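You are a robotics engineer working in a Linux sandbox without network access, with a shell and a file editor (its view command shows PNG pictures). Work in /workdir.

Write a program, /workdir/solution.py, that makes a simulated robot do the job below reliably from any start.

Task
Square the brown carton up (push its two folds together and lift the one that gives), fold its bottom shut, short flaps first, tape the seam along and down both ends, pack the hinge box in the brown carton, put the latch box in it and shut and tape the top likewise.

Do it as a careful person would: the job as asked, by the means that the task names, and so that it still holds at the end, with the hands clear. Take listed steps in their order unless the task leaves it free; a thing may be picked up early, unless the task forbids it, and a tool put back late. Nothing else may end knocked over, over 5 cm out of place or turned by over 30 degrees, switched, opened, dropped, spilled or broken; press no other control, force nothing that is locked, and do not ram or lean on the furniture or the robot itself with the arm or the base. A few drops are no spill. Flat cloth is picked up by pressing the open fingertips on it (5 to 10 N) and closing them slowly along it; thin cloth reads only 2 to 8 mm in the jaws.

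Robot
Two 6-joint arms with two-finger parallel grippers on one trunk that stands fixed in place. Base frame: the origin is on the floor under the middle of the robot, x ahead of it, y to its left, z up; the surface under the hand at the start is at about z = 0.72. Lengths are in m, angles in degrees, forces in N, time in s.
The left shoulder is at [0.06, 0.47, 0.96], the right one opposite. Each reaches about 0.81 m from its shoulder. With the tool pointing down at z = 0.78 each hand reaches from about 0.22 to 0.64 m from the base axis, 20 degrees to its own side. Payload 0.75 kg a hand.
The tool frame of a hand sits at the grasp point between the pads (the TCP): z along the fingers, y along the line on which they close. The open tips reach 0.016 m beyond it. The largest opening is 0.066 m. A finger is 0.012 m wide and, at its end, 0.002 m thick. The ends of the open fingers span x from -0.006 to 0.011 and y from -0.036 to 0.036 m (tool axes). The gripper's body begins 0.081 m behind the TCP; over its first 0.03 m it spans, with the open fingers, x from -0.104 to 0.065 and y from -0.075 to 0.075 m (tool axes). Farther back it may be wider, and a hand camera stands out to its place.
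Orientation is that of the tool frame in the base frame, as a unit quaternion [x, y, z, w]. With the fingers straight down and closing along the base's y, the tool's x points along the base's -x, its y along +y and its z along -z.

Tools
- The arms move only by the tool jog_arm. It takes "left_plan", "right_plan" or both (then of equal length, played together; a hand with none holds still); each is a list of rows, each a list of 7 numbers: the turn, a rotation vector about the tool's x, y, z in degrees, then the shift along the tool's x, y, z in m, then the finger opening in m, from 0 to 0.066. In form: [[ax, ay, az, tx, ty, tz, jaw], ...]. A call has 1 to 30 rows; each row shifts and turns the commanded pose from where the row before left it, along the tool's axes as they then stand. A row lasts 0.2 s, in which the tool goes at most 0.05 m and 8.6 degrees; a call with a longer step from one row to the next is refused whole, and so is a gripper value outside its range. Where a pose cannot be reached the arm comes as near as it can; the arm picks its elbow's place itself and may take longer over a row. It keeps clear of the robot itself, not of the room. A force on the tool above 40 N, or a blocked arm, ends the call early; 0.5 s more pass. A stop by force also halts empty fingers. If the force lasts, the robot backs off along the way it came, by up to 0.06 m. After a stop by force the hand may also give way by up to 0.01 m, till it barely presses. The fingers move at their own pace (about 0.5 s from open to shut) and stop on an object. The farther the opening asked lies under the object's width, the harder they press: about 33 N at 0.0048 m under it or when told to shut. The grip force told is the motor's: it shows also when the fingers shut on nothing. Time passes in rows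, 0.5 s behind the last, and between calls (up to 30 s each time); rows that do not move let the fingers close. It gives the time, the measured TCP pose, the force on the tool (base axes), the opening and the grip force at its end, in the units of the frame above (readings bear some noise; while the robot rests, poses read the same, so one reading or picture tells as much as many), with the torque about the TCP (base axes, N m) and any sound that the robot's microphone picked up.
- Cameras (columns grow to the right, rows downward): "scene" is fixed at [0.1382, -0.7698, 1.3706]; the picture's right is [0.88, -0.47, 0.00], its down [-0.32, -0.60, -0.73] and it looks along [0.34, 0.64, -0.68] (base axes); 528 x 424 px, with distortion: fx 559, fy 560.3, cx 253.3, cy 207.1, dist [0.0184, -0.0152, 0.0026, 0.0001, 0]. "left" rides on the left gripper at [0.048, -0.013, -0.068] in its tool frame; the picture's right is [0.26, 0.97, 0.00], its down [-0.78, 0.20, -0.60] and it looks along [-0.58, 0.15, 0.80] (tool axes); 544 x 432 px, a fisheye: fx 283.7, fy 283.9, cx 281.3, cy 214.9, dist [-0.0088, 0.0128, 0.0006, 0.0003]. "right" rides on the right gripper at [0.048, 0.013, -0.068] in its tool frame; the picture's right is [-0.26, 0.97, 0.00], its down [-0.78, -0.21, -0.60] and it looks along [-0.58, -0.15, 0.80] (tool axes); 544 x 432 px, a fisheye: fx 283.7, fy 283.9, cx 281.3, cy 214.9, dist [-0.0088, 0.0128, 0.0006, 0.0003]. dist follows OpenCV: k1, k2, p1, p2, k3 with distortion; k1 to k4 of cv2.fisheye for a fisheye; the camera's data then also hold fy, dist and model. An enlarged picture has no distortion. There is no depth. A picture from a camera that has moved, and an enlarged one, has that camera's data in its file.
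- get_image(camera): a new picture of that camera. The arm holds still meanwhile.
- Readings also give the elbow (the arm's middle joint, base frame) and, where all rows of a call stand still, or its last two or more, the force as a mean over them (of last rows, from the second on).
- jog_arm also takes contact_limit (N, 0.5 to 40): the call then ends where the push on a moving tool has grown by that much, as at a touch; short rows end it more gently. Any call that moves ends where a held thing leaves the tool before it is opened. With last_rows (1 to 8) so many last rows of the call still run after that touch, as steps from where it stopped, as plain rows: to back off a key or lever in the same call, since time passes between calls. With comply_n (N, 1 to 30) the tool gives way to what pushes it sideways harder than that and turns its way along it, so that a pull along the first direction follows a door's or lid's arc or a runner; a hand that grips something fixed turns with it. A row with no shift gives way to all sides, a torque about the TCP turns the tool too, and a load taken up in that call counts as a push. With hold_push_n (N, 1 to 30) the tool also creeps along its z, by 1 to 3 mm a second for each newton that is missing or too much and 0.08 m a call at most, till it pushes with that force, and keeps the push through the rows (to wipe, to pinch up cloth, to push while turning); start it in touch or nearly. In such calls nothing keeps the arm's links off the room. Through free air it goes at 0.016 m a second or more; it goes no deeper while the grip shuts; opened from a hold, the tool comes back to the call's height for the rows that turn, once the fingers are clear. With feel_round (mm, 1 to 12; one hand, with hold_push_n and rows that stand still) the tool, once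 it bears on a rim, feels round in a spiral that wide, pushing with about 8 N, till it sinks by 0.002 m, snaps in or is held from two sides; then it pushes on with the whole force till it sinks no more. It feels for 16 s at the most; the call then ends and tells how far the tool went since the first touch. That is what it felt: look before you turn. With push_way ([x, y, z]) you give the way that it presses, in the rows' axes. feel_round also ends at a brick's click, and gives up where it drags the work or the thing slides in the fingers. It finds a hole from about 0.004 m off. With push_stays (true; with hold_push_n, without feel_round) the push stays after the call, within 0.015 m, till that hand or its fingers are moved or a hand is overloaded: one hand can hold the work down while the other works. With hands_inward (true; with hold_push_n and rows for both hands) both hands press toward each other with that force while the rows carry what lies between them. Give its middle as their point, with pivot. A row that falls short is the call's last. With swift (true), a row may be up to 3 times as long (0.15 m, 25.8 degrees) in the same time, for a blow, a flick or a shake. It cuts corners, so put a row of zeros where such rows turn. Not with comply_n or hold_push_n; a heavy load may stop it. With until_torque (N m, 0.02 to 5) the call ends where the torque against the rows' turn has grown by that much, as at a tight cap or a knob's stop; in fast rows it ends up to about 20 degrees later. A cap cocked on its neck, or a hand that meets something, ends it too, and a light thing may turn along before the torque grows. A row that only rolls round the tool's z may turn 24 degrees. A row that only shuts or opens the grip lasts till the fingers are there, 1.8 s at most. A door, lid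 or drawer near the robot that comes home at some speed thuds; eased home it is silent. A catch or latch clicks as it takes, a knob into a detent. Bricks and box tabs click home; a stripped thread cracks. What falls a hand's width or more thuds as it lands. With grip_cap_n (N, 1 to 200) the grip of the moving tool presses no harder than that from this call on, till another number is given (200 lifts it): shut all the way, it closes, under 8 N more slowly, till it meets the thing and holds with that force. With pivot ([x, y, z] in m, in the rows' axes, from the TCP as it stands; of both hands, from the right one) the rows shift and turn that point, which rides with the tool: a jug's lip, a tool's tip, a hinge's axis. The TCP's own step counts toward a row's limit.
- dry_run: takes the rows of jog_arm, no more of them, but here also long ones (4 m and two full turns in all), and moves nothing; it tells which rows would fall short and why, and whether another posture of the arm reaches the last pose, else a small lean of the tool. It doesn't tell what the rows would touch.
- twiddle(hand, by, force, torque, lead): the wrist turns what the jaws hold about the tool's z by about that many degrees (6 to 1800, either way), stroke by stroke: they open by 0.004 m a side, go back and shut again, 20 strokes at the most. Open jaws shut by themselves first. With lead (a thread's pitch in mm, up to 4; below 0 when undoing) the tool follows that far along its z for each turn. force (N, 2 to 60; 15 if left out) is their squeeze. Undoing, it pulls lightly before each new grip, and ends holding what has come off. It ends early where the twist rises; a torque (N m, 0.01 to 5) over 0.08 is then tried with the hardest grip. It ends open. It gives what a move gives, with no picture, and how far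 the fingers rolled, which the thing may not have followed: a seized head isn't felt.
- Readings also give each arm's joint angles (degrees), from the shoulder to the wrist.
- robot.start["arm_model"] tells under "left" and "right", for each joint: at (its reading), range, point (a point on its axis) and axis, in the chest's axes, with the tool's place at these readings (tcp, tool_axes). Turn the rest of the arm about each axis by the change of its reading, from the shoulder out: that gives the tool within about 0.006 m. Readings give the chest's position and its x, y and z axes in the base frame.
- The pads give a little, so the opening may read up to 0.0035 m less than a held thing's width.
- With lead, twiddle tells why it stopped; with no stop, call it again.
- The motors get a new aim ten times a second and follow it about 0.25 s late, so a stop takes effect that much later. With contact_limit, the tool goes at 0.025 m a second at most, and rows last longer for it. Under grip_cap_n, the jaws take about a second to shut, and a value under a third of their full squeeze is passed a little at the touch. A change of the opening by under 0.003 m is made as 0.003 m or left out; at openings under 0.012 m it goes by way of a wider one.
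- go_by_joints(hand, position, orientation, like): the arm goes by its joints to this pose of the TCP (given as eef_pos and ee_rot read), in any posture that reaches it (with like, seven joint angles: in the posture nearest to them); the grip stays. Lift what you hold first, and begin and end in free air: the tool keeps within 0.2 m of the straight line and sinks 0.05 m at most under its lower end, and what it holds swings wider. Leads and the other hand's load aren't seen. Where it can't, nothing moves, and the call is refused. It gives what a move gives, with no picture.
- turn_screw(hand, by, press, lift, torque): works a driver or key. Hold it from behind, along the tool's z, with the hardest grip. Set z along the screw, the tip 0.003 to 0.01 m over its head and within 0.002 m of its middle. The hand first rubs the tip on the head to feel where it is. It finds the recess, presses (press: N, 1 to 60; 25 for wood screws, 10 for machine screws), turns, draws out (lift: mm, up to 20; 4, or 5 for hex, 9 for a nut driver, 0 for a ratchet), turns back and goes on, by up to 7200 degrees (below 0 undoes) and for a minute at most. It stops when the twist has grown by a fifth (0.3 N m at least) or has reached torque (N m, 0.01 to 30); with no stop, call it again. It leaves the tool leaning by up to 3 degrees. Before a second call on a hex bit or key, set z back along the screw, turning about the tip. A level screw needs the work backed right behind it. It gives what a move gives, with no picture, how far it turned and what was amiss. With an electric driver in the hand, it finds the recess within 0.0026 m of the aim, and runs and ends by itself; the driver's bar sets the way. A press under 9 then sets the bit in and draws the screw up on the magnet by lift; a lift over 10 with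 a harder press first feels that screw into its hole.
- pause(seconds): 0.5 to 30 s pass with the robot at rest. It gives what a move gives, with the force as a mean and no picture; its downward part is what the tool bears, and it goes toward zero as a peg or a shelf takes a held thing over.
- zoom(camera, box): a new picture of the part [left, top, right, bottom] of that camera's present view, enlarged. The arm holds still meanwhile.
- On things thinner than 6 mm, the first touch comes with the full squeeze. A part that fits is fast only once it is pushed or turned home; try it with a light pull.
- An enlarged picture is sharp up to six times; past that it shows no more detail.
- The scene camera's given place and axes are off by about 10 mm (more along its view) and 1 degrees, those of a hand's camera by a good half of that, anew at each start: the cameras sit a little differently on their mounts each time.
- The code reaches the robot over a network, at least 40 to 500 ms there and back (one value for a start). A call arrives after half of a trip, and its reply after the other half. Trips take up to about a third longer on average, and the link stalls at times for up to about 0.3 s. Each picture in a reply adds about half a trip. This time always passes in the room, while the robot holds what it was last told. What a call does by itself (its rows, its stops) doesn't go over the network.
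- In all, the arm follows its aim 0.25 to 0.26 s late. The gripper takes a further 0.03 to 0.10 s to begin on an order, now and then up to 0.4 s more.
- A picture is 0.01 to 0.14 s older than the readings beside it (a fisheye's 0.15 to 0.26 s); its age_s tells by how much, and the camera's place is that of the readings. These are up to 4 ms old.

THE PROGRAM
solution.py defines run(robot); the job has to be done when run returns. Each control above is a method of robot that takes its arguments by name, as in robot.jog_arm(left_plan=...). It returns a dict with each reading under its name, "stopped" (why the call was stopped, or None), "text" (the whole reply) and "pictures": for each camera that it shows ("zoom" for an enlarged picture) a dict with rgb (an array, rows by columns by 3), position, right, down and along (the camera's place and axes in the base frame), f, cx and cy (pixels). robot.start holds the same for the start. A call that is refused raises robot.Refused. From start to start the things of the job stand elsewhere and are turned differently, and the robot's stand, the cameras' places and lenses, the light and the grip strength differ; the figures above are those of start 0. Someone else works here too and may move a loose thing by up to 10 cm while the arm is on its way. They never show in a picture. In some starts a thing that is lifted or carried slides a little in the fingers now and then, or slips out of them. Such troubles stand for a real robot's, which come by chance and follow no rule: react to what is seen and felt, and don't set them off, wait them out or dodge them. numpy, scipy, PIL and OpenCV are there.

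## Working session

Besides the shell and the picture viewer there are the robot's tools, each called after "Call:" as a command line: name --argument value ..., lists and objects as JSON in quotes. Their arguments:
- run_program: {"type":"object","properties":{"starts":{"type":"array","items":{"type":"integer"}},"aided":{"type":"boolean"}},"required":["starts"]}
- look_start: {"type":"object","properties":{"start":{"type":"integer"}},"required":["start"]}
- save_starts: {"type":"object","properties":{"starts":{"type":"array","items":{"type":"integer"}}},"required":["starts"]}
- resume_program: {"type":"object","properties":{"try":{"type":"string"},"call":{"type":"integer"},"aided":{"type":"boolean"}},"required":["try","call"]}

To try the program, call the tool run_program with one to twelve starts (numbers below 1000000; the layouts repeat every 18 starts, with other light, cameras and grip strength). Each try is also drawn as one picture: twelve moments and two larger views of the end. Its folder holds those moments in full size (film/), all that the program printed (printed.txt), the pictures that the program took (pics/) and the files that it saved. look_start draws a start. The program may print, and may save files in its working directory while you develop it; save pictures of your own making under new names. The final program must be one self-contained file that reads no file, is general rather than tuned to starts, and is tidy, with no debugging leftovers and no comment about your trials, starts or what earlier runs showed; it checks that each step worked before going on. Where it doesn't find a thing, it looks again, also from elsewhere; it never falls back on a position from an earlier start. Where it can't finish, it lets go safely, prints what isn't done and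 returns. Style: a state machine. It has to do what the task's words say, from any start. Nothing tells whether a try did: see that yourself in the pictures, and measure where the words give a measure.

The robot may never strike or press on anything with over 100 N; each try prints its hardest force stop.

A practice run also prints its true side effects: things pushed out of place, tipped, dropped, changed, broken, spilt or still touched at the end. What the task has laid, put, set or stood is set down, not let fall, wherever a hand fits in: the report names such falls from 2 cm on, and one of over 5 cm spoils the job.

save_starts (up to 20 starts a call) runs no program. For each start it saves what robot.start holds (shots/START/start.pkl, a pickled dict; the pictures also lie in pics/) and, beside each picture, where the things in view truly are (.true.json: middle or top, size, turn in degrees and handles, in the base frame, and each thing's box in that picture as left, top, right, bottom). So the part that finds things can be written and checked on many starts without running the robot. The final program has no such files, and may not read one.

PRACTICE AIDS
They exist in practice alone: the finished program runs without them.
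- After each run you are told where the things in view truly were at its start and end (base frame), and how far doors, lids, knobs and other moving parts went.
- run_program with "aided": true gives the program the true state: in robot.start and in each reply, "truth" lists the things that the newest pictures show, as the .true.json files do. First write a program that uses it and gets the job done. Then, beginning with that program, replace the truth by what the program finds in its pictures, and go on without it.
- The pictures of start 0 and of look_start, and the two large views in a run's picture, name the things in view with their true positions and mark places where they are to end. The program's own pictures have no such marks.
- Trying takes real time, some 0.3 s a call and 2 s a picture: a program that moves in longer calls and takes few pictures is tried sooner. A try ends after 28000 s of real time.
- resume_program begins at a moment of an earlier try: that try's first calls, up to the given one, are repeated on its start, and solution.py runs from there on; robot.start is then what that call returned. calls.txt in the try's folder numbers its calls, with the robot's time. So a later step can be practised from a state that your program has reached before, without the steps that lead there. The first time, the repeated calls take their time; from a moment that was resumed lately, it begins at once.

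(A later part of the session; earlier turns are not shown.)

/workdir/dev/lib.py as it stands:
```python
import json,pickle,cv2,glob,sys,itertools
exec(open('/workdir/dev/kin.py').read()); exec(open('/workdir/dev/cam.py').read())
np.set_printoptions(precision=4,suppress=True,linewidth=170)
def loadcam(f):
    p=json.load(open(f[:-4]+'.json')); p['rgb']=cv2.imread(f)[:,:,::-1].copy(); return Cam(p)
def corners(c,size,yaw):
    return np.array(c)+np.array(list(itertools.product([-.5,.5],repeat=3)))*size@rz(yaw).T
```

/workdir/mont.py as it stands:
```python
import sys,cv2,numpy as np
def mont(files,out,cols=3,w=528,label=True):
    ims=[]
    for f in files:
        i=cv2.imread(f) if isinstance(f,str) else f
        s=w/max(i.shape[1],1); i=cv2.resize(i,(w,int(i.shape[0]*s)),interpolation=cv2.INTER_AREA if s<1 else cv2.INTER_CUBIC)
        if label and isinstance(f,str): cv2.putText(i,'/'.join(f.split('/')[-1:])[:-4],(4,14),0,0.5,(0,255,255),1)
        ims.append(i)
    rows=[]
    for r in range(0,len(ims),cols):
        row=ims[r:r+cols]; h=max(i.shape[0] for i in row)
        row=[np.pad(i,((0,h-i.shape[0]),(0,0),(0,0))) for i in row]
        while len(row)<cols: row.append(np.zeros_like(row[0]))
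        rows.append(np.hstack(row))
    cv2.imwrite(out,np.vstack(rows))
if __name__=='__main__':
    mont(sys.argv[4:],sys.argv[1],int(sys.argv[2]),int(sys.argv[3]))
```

```bash
cd /workdir; ls; ls dev; wc -l dev/*.py; cat dev/mk.sh dev/last.sh
```

```text
__pycache__
dev
mont.py
pics
runs
shots
solution.py
start0
an1.py
an2.py
an3.py
an4.py
an5.py
an6.py
base.py
cam.py
cart.py
e1.py
e10.py
e2.py
e3.py
e4.py
e5.py
e6.py
e7.py
e8.py
e9.py
geo.py
gunlib.py
kin.py
last.sh
lay.py
lib.py
log.txt
mk.sh
p1.py
poses.pkl
tour.py
x1.py
x2.py
x3.py
x4.py
   27 dev/an1.py
   19 dev/an2.py
   11 dev/an3.py
   81 dev/an4.py
   33 dev/an5.py
   23 dev/an6.py
  130 dev/base.py
   45 dev/cam.py
   26 dev/cart.py
   26 dev/e1.py
   24 dev/e10.py
   16 dev/e2.py
   15 dev/e3.py
   20 dev/e4.py
   18 dev/e5.py
   11 dev/e6.py
   16 dev/e7.py
   18 dev/e8.py
   14 dev/e9.py
   43 dev/geo.py
    9 dev/gunlib.py
   81 dev/kin.py
   26 dev/lay.py
    7 dev/lib.py
  114 dev/p1.py
   30 dev/tour.py
    7 dev/x1.py
   17 dev/x2.py
   22 dev/x3.py
   21 dev/x4.py
  950 total
#!/bin/bash
# mk.sh exp.py : build solution.py from the library and one experiment
cd /workdir/dev; cat kin.py base.py "$@" > ../solution.py; python3 -m py_compile ../solution.py
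#!/bin/bash
# last.sh [cols width] : print log of the newest run and make a montage of its saved pictures
d=$(ls -d /workdir/runs/* | tail -1); echo $d; cut -c1-${CUT:-230} $d/log.txt | tail -${TAIL:-70}; tail -5 $d/printed.txt | cut -c1-300
rm -f /workdir/pics/m.png; f=$(ls $d/v*.png 2>/dev/null); [ -n "$f" ] && python3 /workdir/mont.py /workdir/pics/m.png ${1:-3} ${2:-528} $f; true
```

```bash
cd /workdir/dev; cat kin.py cam.py base.py cart.py
```

```text
import math
import numpy as np
from scipy.spatial.transform import Rotation as Rot

def unit(v):
    v = np.asarray(v, float)
    return v / np.linalg.norm(v)

def rot(axis, deg):
    return Rot.from_rotvec(unit(axis) * np.radians(deg)).as_matrix()

def rx(d):
    c, s = math.cos(math.radians(d)), math.sin(math.radians(d))
    return np.array([[1, 0, 0], [0, c, -s], [0, s, c]])

def ry(d):
    c, s = math.cos(math.radians(d)), math.sin(math.radians(d))
    return np.array([[c, 0, s], [0, 1, 0], [-s, 0, c]])

def rz(d):
    c, s = math.cos(math.radians(d)), math.sin(math.radians(d))
    return np.array([[c, -s, 0], [s, c, 0], [0, 0, 1]])

def pose(p, R=np.eye(3)):
    T = np.eye(4); T[:3, :3] = R; T[:3, 3] = p
    return T

def inv(T):
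    return pose(-T[:3, :3].T @ T[:3, 3], T[:3, :3].T)

def apply(T, p):
    return np.asarray(p, float) @ T[:3, :3].T + T[:3, 3]

def rotvec(R):
    return Rot.from_matrix(R).as_rotvec(degrees=True)

def aim(z, y):
    """Tool axes with the fingers along z and closing as nearly along y as can be."""
    z = unit(z); x = unit(np.cross(y, z))
    return np.column_stack([x, np.cross(z, x), z])

DOWN = aim([0, 0, -1], [0, 1, 0])
SIDE = {'left': 1, 'right': -1}
LIM = np.array([[-175, 175], [-104, 70], [2, 178], [-175, 175], [-105, 126], [-175, 175]], float)
UPPER, FORE, HAND, KNEE = 0.30594, 0.3, 0.1997, 11.31
TOOL0 = np.array([[0, 0, 1], [0, 1, 0], [-1, 0, 0]], float)

def chain(hand, q):
    """Frames after each of the six joints, and the tool pose."""
    s = SIDE[hand]
    T = pose([0.06, 0.47 * s, 0.96], rz(-s * q[0])); F = [T]
    T = T @ pose([0, 0, 0], ry(q[1])); F.append(T)
    T = T @ pose([0.06, 0, 0.3], ry(q[2] - 90)); F.append(T)
    T = T @ pose([0.2, 0, 0], rx(-s * q[3])); F.append(T)
    T = T @ pose([0.1, 0, 0], ry(q[4])); F.append(T)
    T = T @ pose([0.1047, 0, 0], rx(-s * q[5])); F.append(T)
    return F, T @ pose([HAND - 0.1047, 0, 0], TOOL0)

def fk(hand, q):
    return chain(hand, q)[1]

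def wrap(a):
    return (a + 180.0) % 360.0 - 180.0

def ik(hand, T, near=None):
    """Joint angles (elbow up) for a tool pose, with the wrist as near as can be to the given angles."""
    s = SIDE[hand]
    w = T[:3, 3] - HAND * T[:3, 2] - [0.06, 0.47 * s, 0.96]
    head = np.degrees(np.arctan2(w[1], w[0])); r = np.hypot(w[0], w[1]); d = np.linalg.norm(w)
    if d > UPPER + FORE - 1e-4: return None
    a = np.degrees(np.arccos((UPPER**2 + d * d - FORE**2) / (2 * UPPER * d)))
    b = np.degrees(np.arccos((UPPER**2 + FORE**2 - d * d) / (2 * UPPER * FORE)))
    q2 = np.degrees(np.arctan2(r, w[2])) - a - KNEE
    q3 = 180 - b + KNEE
    M = (rz(head) @ ry(q2 + q3 - 90)).T @ T[:3, :3] @ TOOL0.T
    a5 = np.degrees(np.arccos(np.clip(M[0, 0], -1, 1)))
    a4 = np.degrees(np.arctan2(M[1, 0], -M[2, 0])); a6 = np.degrees(np.arctan2(M[0, 1], M[0, 2]))
    q = np.array([-s * head, q2, q3, -s * a4, a5, -s * a6])
    if near is None: return q
    both = [near + wrap(v - near) for v in (q, q * [1, 1, 1, 1, -1, 1] + [0, 0, 0, 180, 0, 180])]
    return min(both, key=lambda v: np.abs(v - near).sum())
class Cam:
    """A picture with its camera: world points to pixels and back."""
    def __init__(s, p, T=None):
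        s.rgb = p.get('rgb'); s.f = p['f']; s.fy = p.get('fy', p['f']); s.cx = p['cx']; s.cy = p['cy']
        s.model = p.get('model', 'plain'); s.k = np.asarray(p.get('dist', np.zeros(5)), float)
        u, _, v = np.linalg.svd(np.column_stack([p['right'], p['down'], p['along']]))
        s.told = pose(p['position'], u @ v)
        s.T = s.told if T is None else T
    def pix(s, P, T=None):
        T = s.T if T is None else T
        c = (np.asarray(P, float) - T[:3, 3]) @ T[:3, :3]
        x, y, z = c[..., 0], c[..., 1], c[..., 2]; k = s.k
        if s.model == 'fisheye':
            r = np.maximum(np.hypot(x, y), 1e-9); t = np.arctan2(r, z); t2 = t * t
            d = t * (1 + t2 * (k[0] + t2 * (k[1] + t2 * (k[2] + t2 * k[3])))) / r
            x, y = x * d, y * d
        else:
            z = np.maximum(z, 1e-3); x, y = x / z, y / z
            if s.model == 'radial':
                r2 = np.minimum(x * x + y * y, 1.5); d = 1 + r2 * (k[0] + r2 * (k[1] + r2 * k[4]))
                x, y = x * d + 2 * k[2] * x * y + k[3] * (r2 + 2 * x * x), y * d + k[2] * (r2 + 2 * y * y) + 2 * k[3] * x * y
        return np.stack([s.f * x + s.cx, s.fy * y + s.cy], -1)
    def ray(s, uv):
        uv = np.asarray(uv, float); k = s.k
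        x, y = (uv[..., 0] - s.cx) / s.f, (uv[..., 1] - s.cy) / s.fy
        if s.model == 'fisheye':
            d = np.maximum(np.hypot(x, y), 1e-9); t = d.copy()
            for _ in range(6):
                t2 = t * t; t = d / (1 + t2 * (k[0] + t2 * (k[1] + t2 * (k[2] + t2 * k[3]))))
            c = np.stack([x / d * np.sin(t), y / d * np.sin(t), np.cos(t)], -1)
        else:
            if s.model == 'radial':
                x0, y0 = x, y
                for _ in range(5):
                    r2 = x * x + y * y; d = 1 + r2 * (k[0] + r2 * (k[1] + r2 * k[4]))
                    x, y = (x0 - 2 * k[2] * x * y - k[3] * (r2 + 2 * x * x)) / d, (y0 - k[2] * (r2 + 2 * y * y) - 2 * k[3] * x * y) / d
            c = np.stack([x, y, np.ones_like(x)], -1); c = c / np.linalg.norm(c, axis=-1, keepdims=True)
        return c @ s.T[:3, :3].T
    def on_level(s, uv, z):
        d = s.ray(uv); o = s.T[:3, 3]
        return o + d * ((z - o[2]) / np.minimum(d[..., 2], -1e-3))[..., None]

def nudge(T, d):
    """The pose T shifted by d[:3] (m) and turned by d[3:] (degrees), both in base axes."""
    return pose(T[:3, 3] + d[:3], Rot.from_rotvec(d[3:6], degrees=True).as_matrix() @ T[:3, :3])
import pickle, cv2, json
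np.set_printoptions(precision=4, suppress=True, linewidth=160)
_f=open('log.txt','a')
def print(*a):
    _f.write(' '.join(map(str,a))+'\n'); _f.flush()
def lead(h, q, drag):
    """How far the command must lie from the joint angles q, against sag and friction."""
    F, T = chain(h, q); hand = apply(T, [0, 0, -0.1]); elbow, wrist = F[2][:3, 3], F[4][:3, 3]
    arm = lambda j, k, p: np.cross(p - F[j][:3, 3], [0, 0, -1.0]) @ F[j][:3, k]
    load = np.array([0, 10 * arm(1, 1, hand) + 7 * arm(1, 1, elbow) + 8 * arm(1, 1, wrist), 10 * arm(2, 1, hand) + 5 * arm(2, 1, wrist),
                     -SIDE[h] * 10 * arm(3, 0, hand), 10 * arm(4, 1, hand), 0])
    return drag * ([0.155, 0.45, 0.29, 0.125, 0.25, 0.19] + np.abs(load) * [0, 0.075, 0.027, 0.125, 0, 0]) - load * [0, 0.08, -0.03, 0.2, 0.16, 0]
def at(p, R, local=(0, 0, 0.016)):
    return pose(np.array(p, float) - R @ np.array(local, float), R)
def shift(T, d): return pose(T[:3, 3] + d, T[:3, :3])
def blend(a, b, t):
    w = Rot.from_matrix(a[:3, :3].T @ b[:3, :3]).as_rotvec()
    return pose(a[:3, 3] + (b[:3, 3] - a[:3, 3]) * t, a[:3, :3] @ Rot.from_rotvec(w * t).as_matrix())
def apart(a, b):
    return np.linalg.norm(b[:3, 3] - a[:3, 3]), np.linalg.norm(rotvec(a[:3, :3].T @ b[:3, :3]))
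class Bot:
    def __init__(s, robot, off=None):
        s.robot = robot; s.r = robot.start; s.log = []; s.n = 0
        s.off = {h: np.array(off[h]) if off else np.zeros(6) for h in SIDE}
        s.cmd = {h: shift(s.read(h), [0, 0, 0.0025]) for h in SIDE}
        s.goal = {h: s.q(h) for h in SIDE}
        s.drag = {h: np.zeros(6) for h in SIDE}
        s.jaw = {h: float(np.clip(s.r[h + '_finger_gap'], 0, 0.066)) for h in SIDE}
        s.truth = {}; s.note(s.r)
    def restore(s, run, n):
        L = pickle.load(open(f'/workdir/runs/{run}/state.pkl', 'rb'))
        s.cmd, s.goal, s.drag, s.jaw, r = L[n]; s.n = n
        if 'left_eef_pos' not in s.r: s.r = r
        s.states = {k: v for k, v in L.items() if k <= n}
    states = {}
    def keep(s):
        s.states[s.n] = pickle.loads(pickle.dumps((s.cmd, s.goal, s.drag, s.jaw, {k: v for k, v in s.r.items() if k not in ('pictures', 'truth')})))
        pickle.dump(s.states, open('state.pkl', 'wb'))
    def note(s, r):
        s.seen = set()
        for t in r.get('truth', []) or []: s.truth[t['name']] = t; s.seen.add(t['name'])
    def call(s, name, **kw):
        r = getattr(s.robot, name)(**kw); s.n += 1
        s.log.append((name, kw, {k: v for k, v in r.items() if k != 'pictures'}, {h: s.cmd[h].copy() for h in SIDE}))
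        if 'left_eef_pos' in r: s.r = r
        s.note(r); s.keep()
        return r
    def dump(s): pickle.dump(s.log, open('log.pkl', 'wb'))
    def read(s, h): return pose(s.r[h + '_eef_pos'], Rot.from_quat(s.r[h + '_ee_rot']).as_matrix())
    def q(s, h): return ik(h, s.read(h), np.delete(s.r[h + '_joint angles'], 2)) + s.off[h]
    def meas(s, h): return fk(h, s.q(h))
    def aim(s, h): return fk(h, s.goal[h])
    def force(s, h): return np.array(s.r[h + '_wrist_force'])
    def show(s, tag, hands=('left', 'right')):
        for h in hands:
            M = s.meas(h); C = s.aim(h)
            print(f"[{s.n}] {tag} {h[0]} p{M[:3,3]} d{np.round((M[:3,3]-C[:3,3])*1000,1)} dr{np.round(rotvec(M[:3,:3]@C[:3,:3].T),1)} F{s.force(h)} T{s.r[h+'_ft_torque']} gap {s.r[h+'_finger_gap']} g {s.r[h+'_grasp_force']} q{s.q(h).round(0)}", (s.r['stopped'] or '')[:90])
        extra = [l for l in s.r['text'].split('\n') if not l.startswith(('clock', 'left_', 'right_', 'chest', 'right joints', 'left joints', 'stops so far', 'stopped in'))]
        if extra: print('    ', extra)
    def carton(s, tag=''):
        t = s.truth; o = f'[{s.n}] {tag} '
        g = lambda n: ('%.0f' % t[n]['now'] + ('' if n in s.seen else '?')) if n in t else '-'
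        if 'brown carton' in t: c = t['brown carton']; o += f"c{c['centre']}{'' if 'brown carton' in s.seen else '?'} yaw {c['yaw']} tilt {c['tilt']} "
        o += 'wall ' + ' '.join(g('brown carton %s wall' % w) for w in ('left', 'right', 'back'))
        for e in ('bottom', 'top'):
            o += ' | %s LRFB ' % e + ' '.join(g('brown carton %s %s flap' % (w, e)) for w in ('left', 'right', 'front', 'back'))
        print('    ', o)
    def go(s, left=None, right=None, step=0.03, turn=7.0, jaw=None, hold=0, joints=False, free=False, **kw):
        """Each hand runs through its list of poses (or joint angles); both lists are played together."""
        paths = {h: ([p] if isinstance(p, np.ndarray) else list(p)) for h, p in (('left', left), ('right', right)) if p is not None}
        if jaw:
            for h in jaw: paths.setdefault(h, [s.goal[h]])
            s.jaw.update(jaw)
        seq = {h: [s.goal[h]] for h in paths}
        for i in range(max(len(p) for p in paths.values())):
            way = {}
            for h, p in paths.items():
                a, b = seq[h][-1], p[min(i, len(p) - 1)]
                if b.ndim == 2 and joints: b = ik(h, b)
                if b.ndim == 1: way[h] = lambda t, h=h, a=a, b=b: a + (b - a) * t
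                else: way[h] = lambda t, h=h, a=fk(h, a), b=b: ik(h, blend(a, b, t), seq[h][-1])
            k = 1
            for h in way:
                P = [fk(h, way[h](t)) for t in np.linspace(0, 1, 7)]
                d = np.array([apart(a, b) for a, b in zip(P, P[1:])]).max(0) * 6
                k = max(k, int(np.ceil(max(d[0] / step, d[1] / turn) - 1e-6)))
            for j in range(1, k + 1):
                for h in way: seq[h].append(way[h](j / k))
        for h in seq:
            seq[h] += [seq[h][-1]] * hold
            Q = np.array(seq[h])
            if (Q < LIM[:, 0]).any() or (Q > LIM[:, 1]).any(): print('!! limit', h, Q.min(0).round(), Q.max(0).round())
        m = len(next(iter(seq.values()))) - 1
        for i in range(0, m, 30):
            plan = {}
            for h, Q in seq.items():
                rows = []
                for a, b in zip(Q[i:i + 30], Q[i + 1:i + 31]):
                    s.drag[h] = np.clip(s.drag[h] + (b - a) / 0.25, -1, 1)
                    C = fk(h, b - s.off[h] + lead(h, b, s.drag[h]))
                    d, w = apart(s.cmd[h], C); C = blend(s.cmd[h], C, min(1, 0.049 / max(d, 1e-9), 8.5 / max(w, 1e-9)))
                    D = inv(s.cmd[h]) @ C; s.cmd[h] = C; s.goal[h] = b
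                    rows.append([*map(float, rotvec(D[:3, :3])), *map(float, D[:3, 3]), float(s.jaw[h])])
                plan[h + '_plan'] = rows
            r = s.call('jog_arm', **plan, **kw)
            if r['stopped']:
                for h in seq: s.cmd[h] = s.read(h); s.goal[h] = s.q(h); s.drag[h] = np.zeros(6)
                break
        if 'hold_push_n' in kw or 'comply_n' in kw:
            for h in seq: s.goal[h] = s.q(h); s.cmd[h] = fk(h, s.goal[h] - s.off[h] + lead(h, s.goal[h], s.drag[h]))
        elif free and not r['stopped']:
            for h in seq: s.cmd[h] = blend(s.cmd[h], fk(h, s.q(h) - s.off[h] + lead(h, s.q(h), s.drag[h])), 0.6)
        s.keep()
        return r
    def pic(s, cam, name=None, box=None):
        r = s.call('zoom', camera=cam, box=[int(v) for v in box]) if box is not None else s.call('get_image', camera=cam)
        p = r['pictures']['zoom' if box is not None else cam]
        if name:
            cv2.imwrite(name + '.png', p['rgb'][:, :, ::-1])
            pickle.dump((p, {h: s.q(h) for h in SIDE}, r.get('truth')), open(name + '.pkl', 'wb'))
        return p
OFF0={'left':[0.55,0.76,-0.96,-2.36,1.49,-1.82],'right':[1.22,-0.01,0.62,-3.03,-1.77,-5.37]}
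OFF0={'left':[0.55,0.76,-0.96,-2.36,1.49,-1.82],'right':[1.22,-0.01,0.62,-3.03,-1.77,-5.37]}
def mount(h):
    s = SIDE[h]; u, _, v = np.linalg.svd(np.column_stack([[0.26 * s, 0.97, 0], [-0.78, 0.205 * s, -0.6], [-0.58, 0.15 * s, 0.8]]))
    return pose([0.048, -0.013 * s, -0.068], u @ v)
def view(h, target, R, dist):
    """tool pose with axes R whose camera looks at the target from that far"""
    C = pose([0, 0, 0], R) @ mount(h)
    return pose(np.array(target) - dist * C[:3, 2] - C[:3, 3], R)
A2,B2,HS,HL,FL=0.1115,0.0765,0.042,0.0455,0.076
def cart(b):
    """true carton frame: x to the left wall, y to the back wall, z to the top; origin in the middle"""
    t=b.truth; P=[];Q=[]
    def add(n,k,p):
        if n in b.seen and k in t[n]: P.append(p); Q.append(t[n][k])
    add('brown carton','centre',[0,-B2,0])
    for w,p in (('left',[A2,0]),('right',[-A2,0]),('back',[0,B2]),('front',[0,-B2])):
        add('brown carton %s wall'%w,'centre',p+[0])
        h=HS if w in('left','right') else HL
        add('brown carton %s top flap'%w,'pivot',p+[h]); add('brown carton %s bottom flap'%w,'pivot',p+[-h])
    P=np.array(P,float);Q=np.array(Q,float)
    R=Rot.align_vectors(Q-Q.mean(0),P-P.mean(0))[0].as_matrix()
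    return pose(Q.mean(0)-R@P.mean(0),R)
def csay(b,tag=''):
    T=cart(b); t=b.truth
    g = lambda n: ('%.0f' % t[n]['now'] + ('' if n in b.seen else '?')) if n in t else '-'
    print(f"[{b.n}] {tag} c{T[:3,3].round(3)} head {np.degrees(np.arctan2(T[1,0],T[0,0])):.1f} up{T[2,:3].round(2)} wall {g('brown carton left wall')}",*[' %s %s'%(e[0],' '.join(g('brown carton %s %s flap' % (w, e)) for w in ('left', 'right', 'front', 'back'))) for e in ('bottom','top')],'FL',b.force('left').round(0),'FR',b.force('right').round(0),(b.r['stopped'] or '')[:60],[l[:150] for l in b.r['text'].split('\n') if not l.startswith(('clock', 'left_', 'right_', 'chest', 'right joints', 'left joints', 'stops so far', 'stopped in'))] or '')
    return T
def tip(b,h): return apply(b.meas(h),[0,0,0.016])
def squeeze(c,head,phi,tau,s,half,flip=True):
    B=rz(head); a=B[:,0]*s
    d=B@rx(phi)@[0,0,1]; z=-a*np.cos(np.radians(tau))-d*np.sin(np.radians(tau))
    R=aim(z,np.cross(a,d))
    if (R[:,0]@d>0)!=flip: R=R@rz(180)
    return at(np.array(c)+a*half,R,[0.011 if flip else -0.006,0,0.016])
```

```bash
cd /workdir/dev; cat p1.py x1.py gunlib.py geo.py
```

```text
TABLE=0.72; UP=np.array([0,0,1.0])
def flat_true(b):
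    t=b.truth['brown carton']; F=pose([*t['centre'][:2],0],rz(t['yaw']+90)); return F@pose([0,-0.075,0])
def yaw_of(T): return np.degrees(np.arctan2(T[1,0],T[0,0]))
def fold(a,m=180): return (a+m/2)%m-m/2
def park(b,name,spot):
    t=b.truth[name]; c=np.array(t['centre']); R=rz(fold(t['yaw']+40)-40)@DOWN
    b.go(left=[at([*c[:2],0.86],R)],joints=True,jaw={'left':0.066},free=True)
    b.go(left=at([*c[:2],0.727],R),step=0.02); b.go(jaw={'left':0.0},hold=4,grip_cap_n=200)
    print('grip',b.r['left_finger_gap'])
    b.go(left=[at([*c[:2],0.82],R),at([*spot,0.82],DOWN),at([*spot,0.728],DOWN)],step=0.02)
    b.go(jaw={'left':0.066},hold=3); b.go(left=at([*spot,0.86],DOWN)); b.pic('left'); print(b.truth[name])
def drag(b,F,G):
    P=lambda F,z: at(apply(F,[0,-0.02,z]),F[:3,:3]@DOWN)
    b.go(right=P(F,0.85),joints=True,jaw={'right':0.066},free=True)
    b.go(right=P(F,0.745),step=0.02,free=True)
    b.go(right=P(F,0.7275),step=0.005,hold=1); b.show('press',['right'])
    W=[blend(F,G,t) for t in np.linspace(0,1,9)[1:]]
    b.go(right=[P(w,0.7275) for w in W],step=0.01); b.show('dragged',['right'])
    b.go(right=P(G,0.80),step=0.02); b.pic('scene'); F=flat_true(b); print('flat',F[:2,3],yaw_of(F))
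    return F
RR=aim([0,0.8,-1],[0,1,0.8]); RL=aim([0,-0.85,-1],[0,1,-0.85])
def square(b,F):
    Q=F[:3,:3]; L=lambda y,z,x=0: at(apply(F,[x,y,z]),Q@RL); R=lambda y,z,x=0: at(apply(F,[x,y,z]),Q@RR)
    loc=lambda h: apply(inv(F),tip(b,h))
    ang=lambda: b.truth['brown carton left wall']['now']
    say=lambda t: print(b.n,t,loc('right'),loc('left'),b.force('right'),b.force('left'),ang(),apply(inv(F),b.truth['brown carton']['centre']),b.truth['brown carton']['tilt'],b.r['stopped'] or '')
    b.go(left=[L(0.25,0.88),L(0.205,0.78)],right=[R(-0.15,0.85),R(-0.205,0.78)],jaw={'left':0,'right':0},free=True)
    zl,z=0.7228,0.728
    b.go(left=[L(0.2,0.735),L(0.195,zl+.001)],right=[R(-0.2,0.74),R(-0.2,z)],step=0.006,free=True); say('low')
    g=np.array([0,-0.192,z]); gl=np.array([0,0.19,zl])
    for i in range(12):
        e=np.array([0,0,z])-loc('right'); el=np.array([0,0,zl])-loc('left')
        g+=[0.2*e[0],0.004,0.4*e[2]]; gl+=[0.2*el[0],-0.002,0.4*el[2]]
        b.go(right=R(g[1],g[2],g[0]),left=L(gl[1],gl[2],gl[0]),hold=1); say('in')
        if g[1]-loc('right')[1]>0.011: break
    yc=loc('right')[1]+0.1505; y0=g[1]; print('crease',yc)
    arc=lambda t,r: R(yc-r*np.cos(np.radians(t)),0.7225+r*np.sin(np.radians(t)),g[0])
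    r0=yc-y0
    b.go(right=[R(g[1],g[2]+0.006,g[0]),arc(14,r0)],step=0.002); say('up')
    b.go(right=[arc(22,0.145),arc(30,0.147),arc(45,0.147)],left=L(0.186,zl),step=0.008); say(45)
    b.go(right=[arc(t,0.148) for t in (55,65,75,85)],step=0.008); say(85)
    b.go(left=[L(0.21,0.73),L(0.29,0.82)],step=0.015); say('off')
    for ts in ((95,105,115,125),(130,),(134,),(137,)):
        b.go(right=[arc(t,0.148) for t in ts],step=0.008); say(ts)
    b.call('pause',seconds=3)
    b.go(right=[arc(t,0.152) for t in (120,105,90)]+[arc(80,0.19)],step=0.008); say('off')
def tumble_path(C,end,head,lift=0.018):
    """carton poses and flap leads from lying, through the air, to standing on the far end"""
    s=np.sign(C[0,2]); a=unit(np.cross(UP,C[:3,2]*s)*[1,1,0]); h0=np.degrees(np.arctan2(a[1],a[0]))
    c0=C[:2,3]; out=[]
    for th,u,z,bend in [(0,0,0,14),(3,0,lift,12)]+[(t,(t/90)**2*0.6,lift,11) for t in range(10,91,10)]+[(90,0.8,lift,10),(90,1,lift,10),(90,1,0.008,7),(90,1,0.001,0)]:
        R=rz((head-h0)*u)@rot(a,th)@C[:3,:3]; t=np.radians(th)
        out.append((pose([*(c0+(np.array(end)-c0)*u),TABLE+(HL+FL)*np.sin(t)+(B2+0.002)*np.cos(t)+z],R),bend))
    return out
def pinch(psi,roll,u=0.0,s=1,w=1,depth=0.04,bend=0):
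    R=aim([np.sin(np.radians(psi))*s*w,0,s*np.cos(np.radians(psi))],[0,roll,0])
    return pose([u*s*w,w*B2,-s*HL],rx(bend*s*w))@at([0,0,-s*(FL-depth)],R)
def branch(h,T,sign):
    q=ik(h,T); return q if sign>0 else wrap(q*[1,1,1,1,-1,1]+[0,0,0,180,0,180])
def tumble(b,C,end,head):
    s=np.sign(C[0,2]); w=np.sign(C[2,1]); W=tumble_path(C,end,head)
    H=lambda bend: pinch(30,-w,-0.015,s,w,bend=bend)
    T=C@H(14)
    b.go(right=[at([0.30,-0.24,1.0],RR),branch('right',shift(T@pose([0,0,-0.06]),[0,0,0.06]),1)],joints=True,jaw={'right':0.06},free=True); b.show('pre',['right'])
    b.go(right=[shift(T@pose([0,0,-0.055]),[0,0,-0.008]),shift(T,[0,0,-0.004])],step=0.015); csay(b,'in')
    b.go(right=T,jaw={'right':0.0},hold=4); csay(b,'shut'); b.show('shut',['right'])
    for i,j in ((1,3),(3,7),(7,11),(11,13),(13,15)):
        b.go(right=[c@H(bend) for c,bend in W[i:j]],step=0.015 if j<15 else 0.005,turn=4); T=csay(b,i); print('   want',W[j-1][0][:3,3],W[j-1][0][2,:3])
        if i==3: b.pic('scene','v1')
    b.go(jaw={'right':0.03},hold=3); csay(b,'open')
    b.go(right=shift(b.aim('right'),b.aim('right')[:3,:3]@[0,0,-0.04]+[0,-0.01,0.02]),step=0.015); b.pic('scene','v2'); csay(b,'out')

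def mouth(C):
    """frame in the middle of the upper short hinges: x along the seam to the left, z up"""
    x=C[:3,0]*np.sign(C[1,0]); return pose(C[:3,3]+[0,0,HS],rz(np.degrees(np.arctan2(x[1],x[0]))))
def short_push(s,a,r,tau,gap=0.0):
    """hand pose (mouth frame) that holds the short flap on side s at angle a"""
    sa,ca=np.sin(np.radians(a)),np.cos(np.radians(a)); n=np.array([s*ca,0,sa])
    p=np.array([s*A2,0,0])+r*np.array([-s*sa,0,ca])+(0.00175+gap)*n
    R=ry(s*tau)@rz(90-90*s)@aim([0,0,-1],[0,1,0])
    d=R[:,0]@n
    return at(p-n*min(0.0085*d,-0.0085*d),R,[0.0025,0,0.016])
def shorts(b,M):
    tau=lambda a: np.interp(a,[0,90,120,135,170],[45,42,36,27,15]); r=lambda a: np.interp(a,[0,90,120,145],[0.05,0.04,0.038,0.042])
    P=lambda s,a,gap=0: M@short_push(s,a,r(a),tau(a),gap)
    both=lambda A,gap=0,**k: b.go(left=[P(1,a,gap) for a in A],right=[P(-1,a,gap) for a in A],**k)
    b.go(left=[shift(P(1,0,0.03),[0,0,0.07]),P(1,0,0.02)],right=[shift(P(-1,0,0.03),[0,0,0.07]),P(-1,0,0.02)],joints=True,jaw={'left':0,'right':0},free=True); b.show('pre')
    a0=0
    for a in (90,120,140,165):
        both(np.linspace(a0,a,2+int((a-a0)/15)),step=0.008); csay(b,'short %g'%a); a0=a
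        print('     ',*[(apply(inv(M)@T,[-0.006,0,0.016])*1000).round(1) for h in SIDE for T in (b.meas(h),b.aim(h))])
    both(np.linspace(a0-15,80,5),step=0.01,hold=0); csay(b,'back')
    b.go(left=shift(b.aim('left'),M[:3,:3]@[0.04,0,0.09]),right=shift(b.aim('right'),M[:3,:3]@[-0.04,0,0.09])); csay(b,'off')
def long_push(s,w,a,r,gap=0.0):
    """hand on side s holds the long flap on side w at angle a"""
    sa,ca=np.sin(np.radians(a)),np.cos(np.radians(a)); n=np.array([0,w*ca,sa])
    p=np.array([-s*0.003,w*B2,HL-HS])+r*np.array([0,-w*sa,ca])+(0.00175+gap)*n
    R=rx(-w*np.interp(a,[0,90],[30,14]))@ry(s*42)@rz(90-90*s)@aim([0,0,-1],[0,1,0])@rz(70 if s>0 else 0)
    return at(p+n*(0.0085*abs(R[:,0]@n)+0.002*abs(R[:,1]@n)),R,[0.0025,0,0.016])
def longs(b,M,top):
    r=lambda a: np.interp(a,[0,90],[0.062,0.05])
    P=lambda s,a,gap=0: M@long_push(s,-s,a,r(a),gap)
    both=lambda A,gap=0,**k: b.go(left=[P(1,a,gap) for a in A],right=[P(-1,a,gap) for a in A],**k)
    up=lambda s: shift(P(s,-12,0.01),M[:3,:3]@[s*0.08,0,0.05])
    b.go(left=[up(1),P(1,-12,0.01)],right=[up(-1),P(-1,-12,0.01)],joints=True,jaw={'left':0,'right':0},free=True); b.show('pre')
    a0=-12
    for a in top:
        both(np.linspace(a0,a,2+int((a-a0)/15)),step=0.008); csay(b,'long %g'%a); a0=a
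        print('     ',*[((apply(inv(M),tip(b,h))-apply(inv(M)@b.aim(h),[0,0,0.016]))*1000).round(1) for h in SIDE])
        if b.r['stopped']: return
    b.pic('scene','v3')
    both(np.linspace(min(a0,90),25,5),step=0.01); csay(b,'back')
    b.go(left=shift(b.aim('left'),M[:3,:3]@[0.06,0,0.05]),right=shift(b.aim('right'),M[:3,:3]@[-0.06,0,0.05])); csay(b,'off')
def run(robot):
    b=Bot(robot,OFF0); b.restore('033_start0',40); b.pic('scene')
    b.go(left=shift(b.aim('left'),[0,0.0,0.15]))
    tumble(b,csay(b,'lying'),(0.335,-0.11),130)
    b.go(right=shift(b.aim('right'),[0,-0.1,0.03]))
    b.pic('scene'); shorts(b,mouth(csay(b,'standing'))); b.pic('scene','v4'); 
    longs(b,mouth(csay(b,'standing')),(25,55,85,105)); b.pic('scene','v5'); csay(b)
ROLLER=np.array([0.1415,-0.0505,0.0]); UP=np.array([0,0,1.0])
def gun_at(p,t,g):
    t=unit(t); c,s=np.cos(np.radians(g)),np.sin(np.radians(g))
    x=-c*UP-s*t; y=-c*t+s*UP
    return at(p,np.column_stack([x,y,np.cross(x,y)]),ROLLER)
HG=at([-0.032,-0.017,-0.008],ry(-30)@DOWN)
def gunsay(b,tag,H=HG):
    t=b.truth.get('red tape gun'); E=b.meas('right')@inv(H)
    print(b.n,tag,'roller',apply(E,ROLLER),'err mm c',np.round((t['centre']-E[:3,3])*1000),'h',np.round((t['handles'][0]-apply(E,[-0.093,-0.017,0]))*1000),'gap',b.r['right_finger_gap'],'F',b.force('right'),b.r['right_ft_torque'],b.r['stopped'] or '',[l for l in b.r['text'].split('\n') if not l.startswith(('clock', 'left_', 'right_', 'chest', 'right joints', 'left joints', 'stops so far', 'stopped in'))] or '')
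from lib import *
def boxpts(lo,hi,n=3):
    g=np.stack(np.meshgrid(*[np.linspace(a,b,max(2,int((b-a)/0.02)+2)) for a,b in zip(lo,hi)],indexing='ij'),-1).reshape(-1,3)
    return g[(np.isclose(g,lo)|np.isclose(g,hi)).any(1)]
def handpts(jaw,skip=0.0):
    P=[]
    for d in np.arange(skip,0.098,0.008):
        w=0.002+0.33*d; x0,x1=-0.006-0.22*d,0.011+0.18*d
        for s in (1,-1):
            for x in (x0,x1):
                for y in (jaw/2,jaw/2+w): P.append([x,s*y,0.016-d])
    body=np.vstack([boxpts([-0.03,-0.075,-0.111],[0.02,0.075,-0.081]),boxpts([-0.104,-0.021,-0.13],[-0.03,0.021,-0.084]),boxpts([0.03,-0.03,-0.09],[0.065,0.03,-0.06]),boxpts([-0.035,-0.03,-0.22],[0.03,0.03,-0.111])])
    return np.array(P),body
def armpts(h,q):
    F,T=chain(h,q); e,w=F[2][:3,3],F[4][:3,3]
    return e+(w-e)*np.linspace(0,1,11)[:,None]   # radius 0.035
def sdbox(P,T,half):
    d=np.abs(apply(inv(T),P))-half
    return (np.linalg.norm(np.maximum(d,0),axis=1)+np.minimum(d.max(1),0)).min()
PLATE=(pose([-0.1,0,0.775]),np.array([0.268,0.62,0.055]))
TABLE=(pose([0.4,0,0.62]),np.array([1,1,0.1]))
def slack(h,T,near=None):
    q=ik(h,T,near)
    if q is None: return None,-99
    w=np.linalg.norm(T[:3,3]-HAND*T[:3,2]-[0.06,0.47*SIDE[h],0.96])
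    return q,min(np.minimum(q-LIM[:,0],LIM[:,1]-q).min(),(0.606-w)*500)
exec(open('/workdir/dev/base.py').read().split('class Bot')[0].replace("def print","def _p").replace("_f=open('log.txt','a')",""))
exec(open('/workdir/dev/cart.py').read())
def track(h,Ts,branch=1):
    q=ik(h,Ts[0])
    if q is None: return None
    if branch<0: q=wrap(q*[1,1,1,1,-1,1]+[0,0,0,180,0,180])
    Q=[q]
    for T in Ts[1:]:
        q=ik(h,T,Q[-1])
        if q is None: return None
        Q.append(q)
    return np.array(Q)
def rate(h,Ts,Q,jaw=0.03):
    if Q is None: return 'unreachable'
    f,bd=handpts(jaw); P=np.vstack([apply(T,np.vstack([f,bd])) for T in Ts]); A=np.vstack([armpts(h,q) for q in Q])
    w=max(np.linalg.norm(T[:3,3]-HAND*T[:3,2]-[0.06,0.47*SIDE[h],0.96]) for T in Ts)
    return f"{Q[0].round().astype(int)}->{Q[-1].round().astype(int)} lim {np.minimum(Q-LIM[:,0],LIM[:,1]-Q).min():.0f} reach {w:.3f} q5min {abs(Q[:,4]).min():.0f} plate {min(sdbox(P,*PLATE),sdbox(A,*PLATE)-0.035):.3f} zmin {P[:,2].min():.3f}"
```

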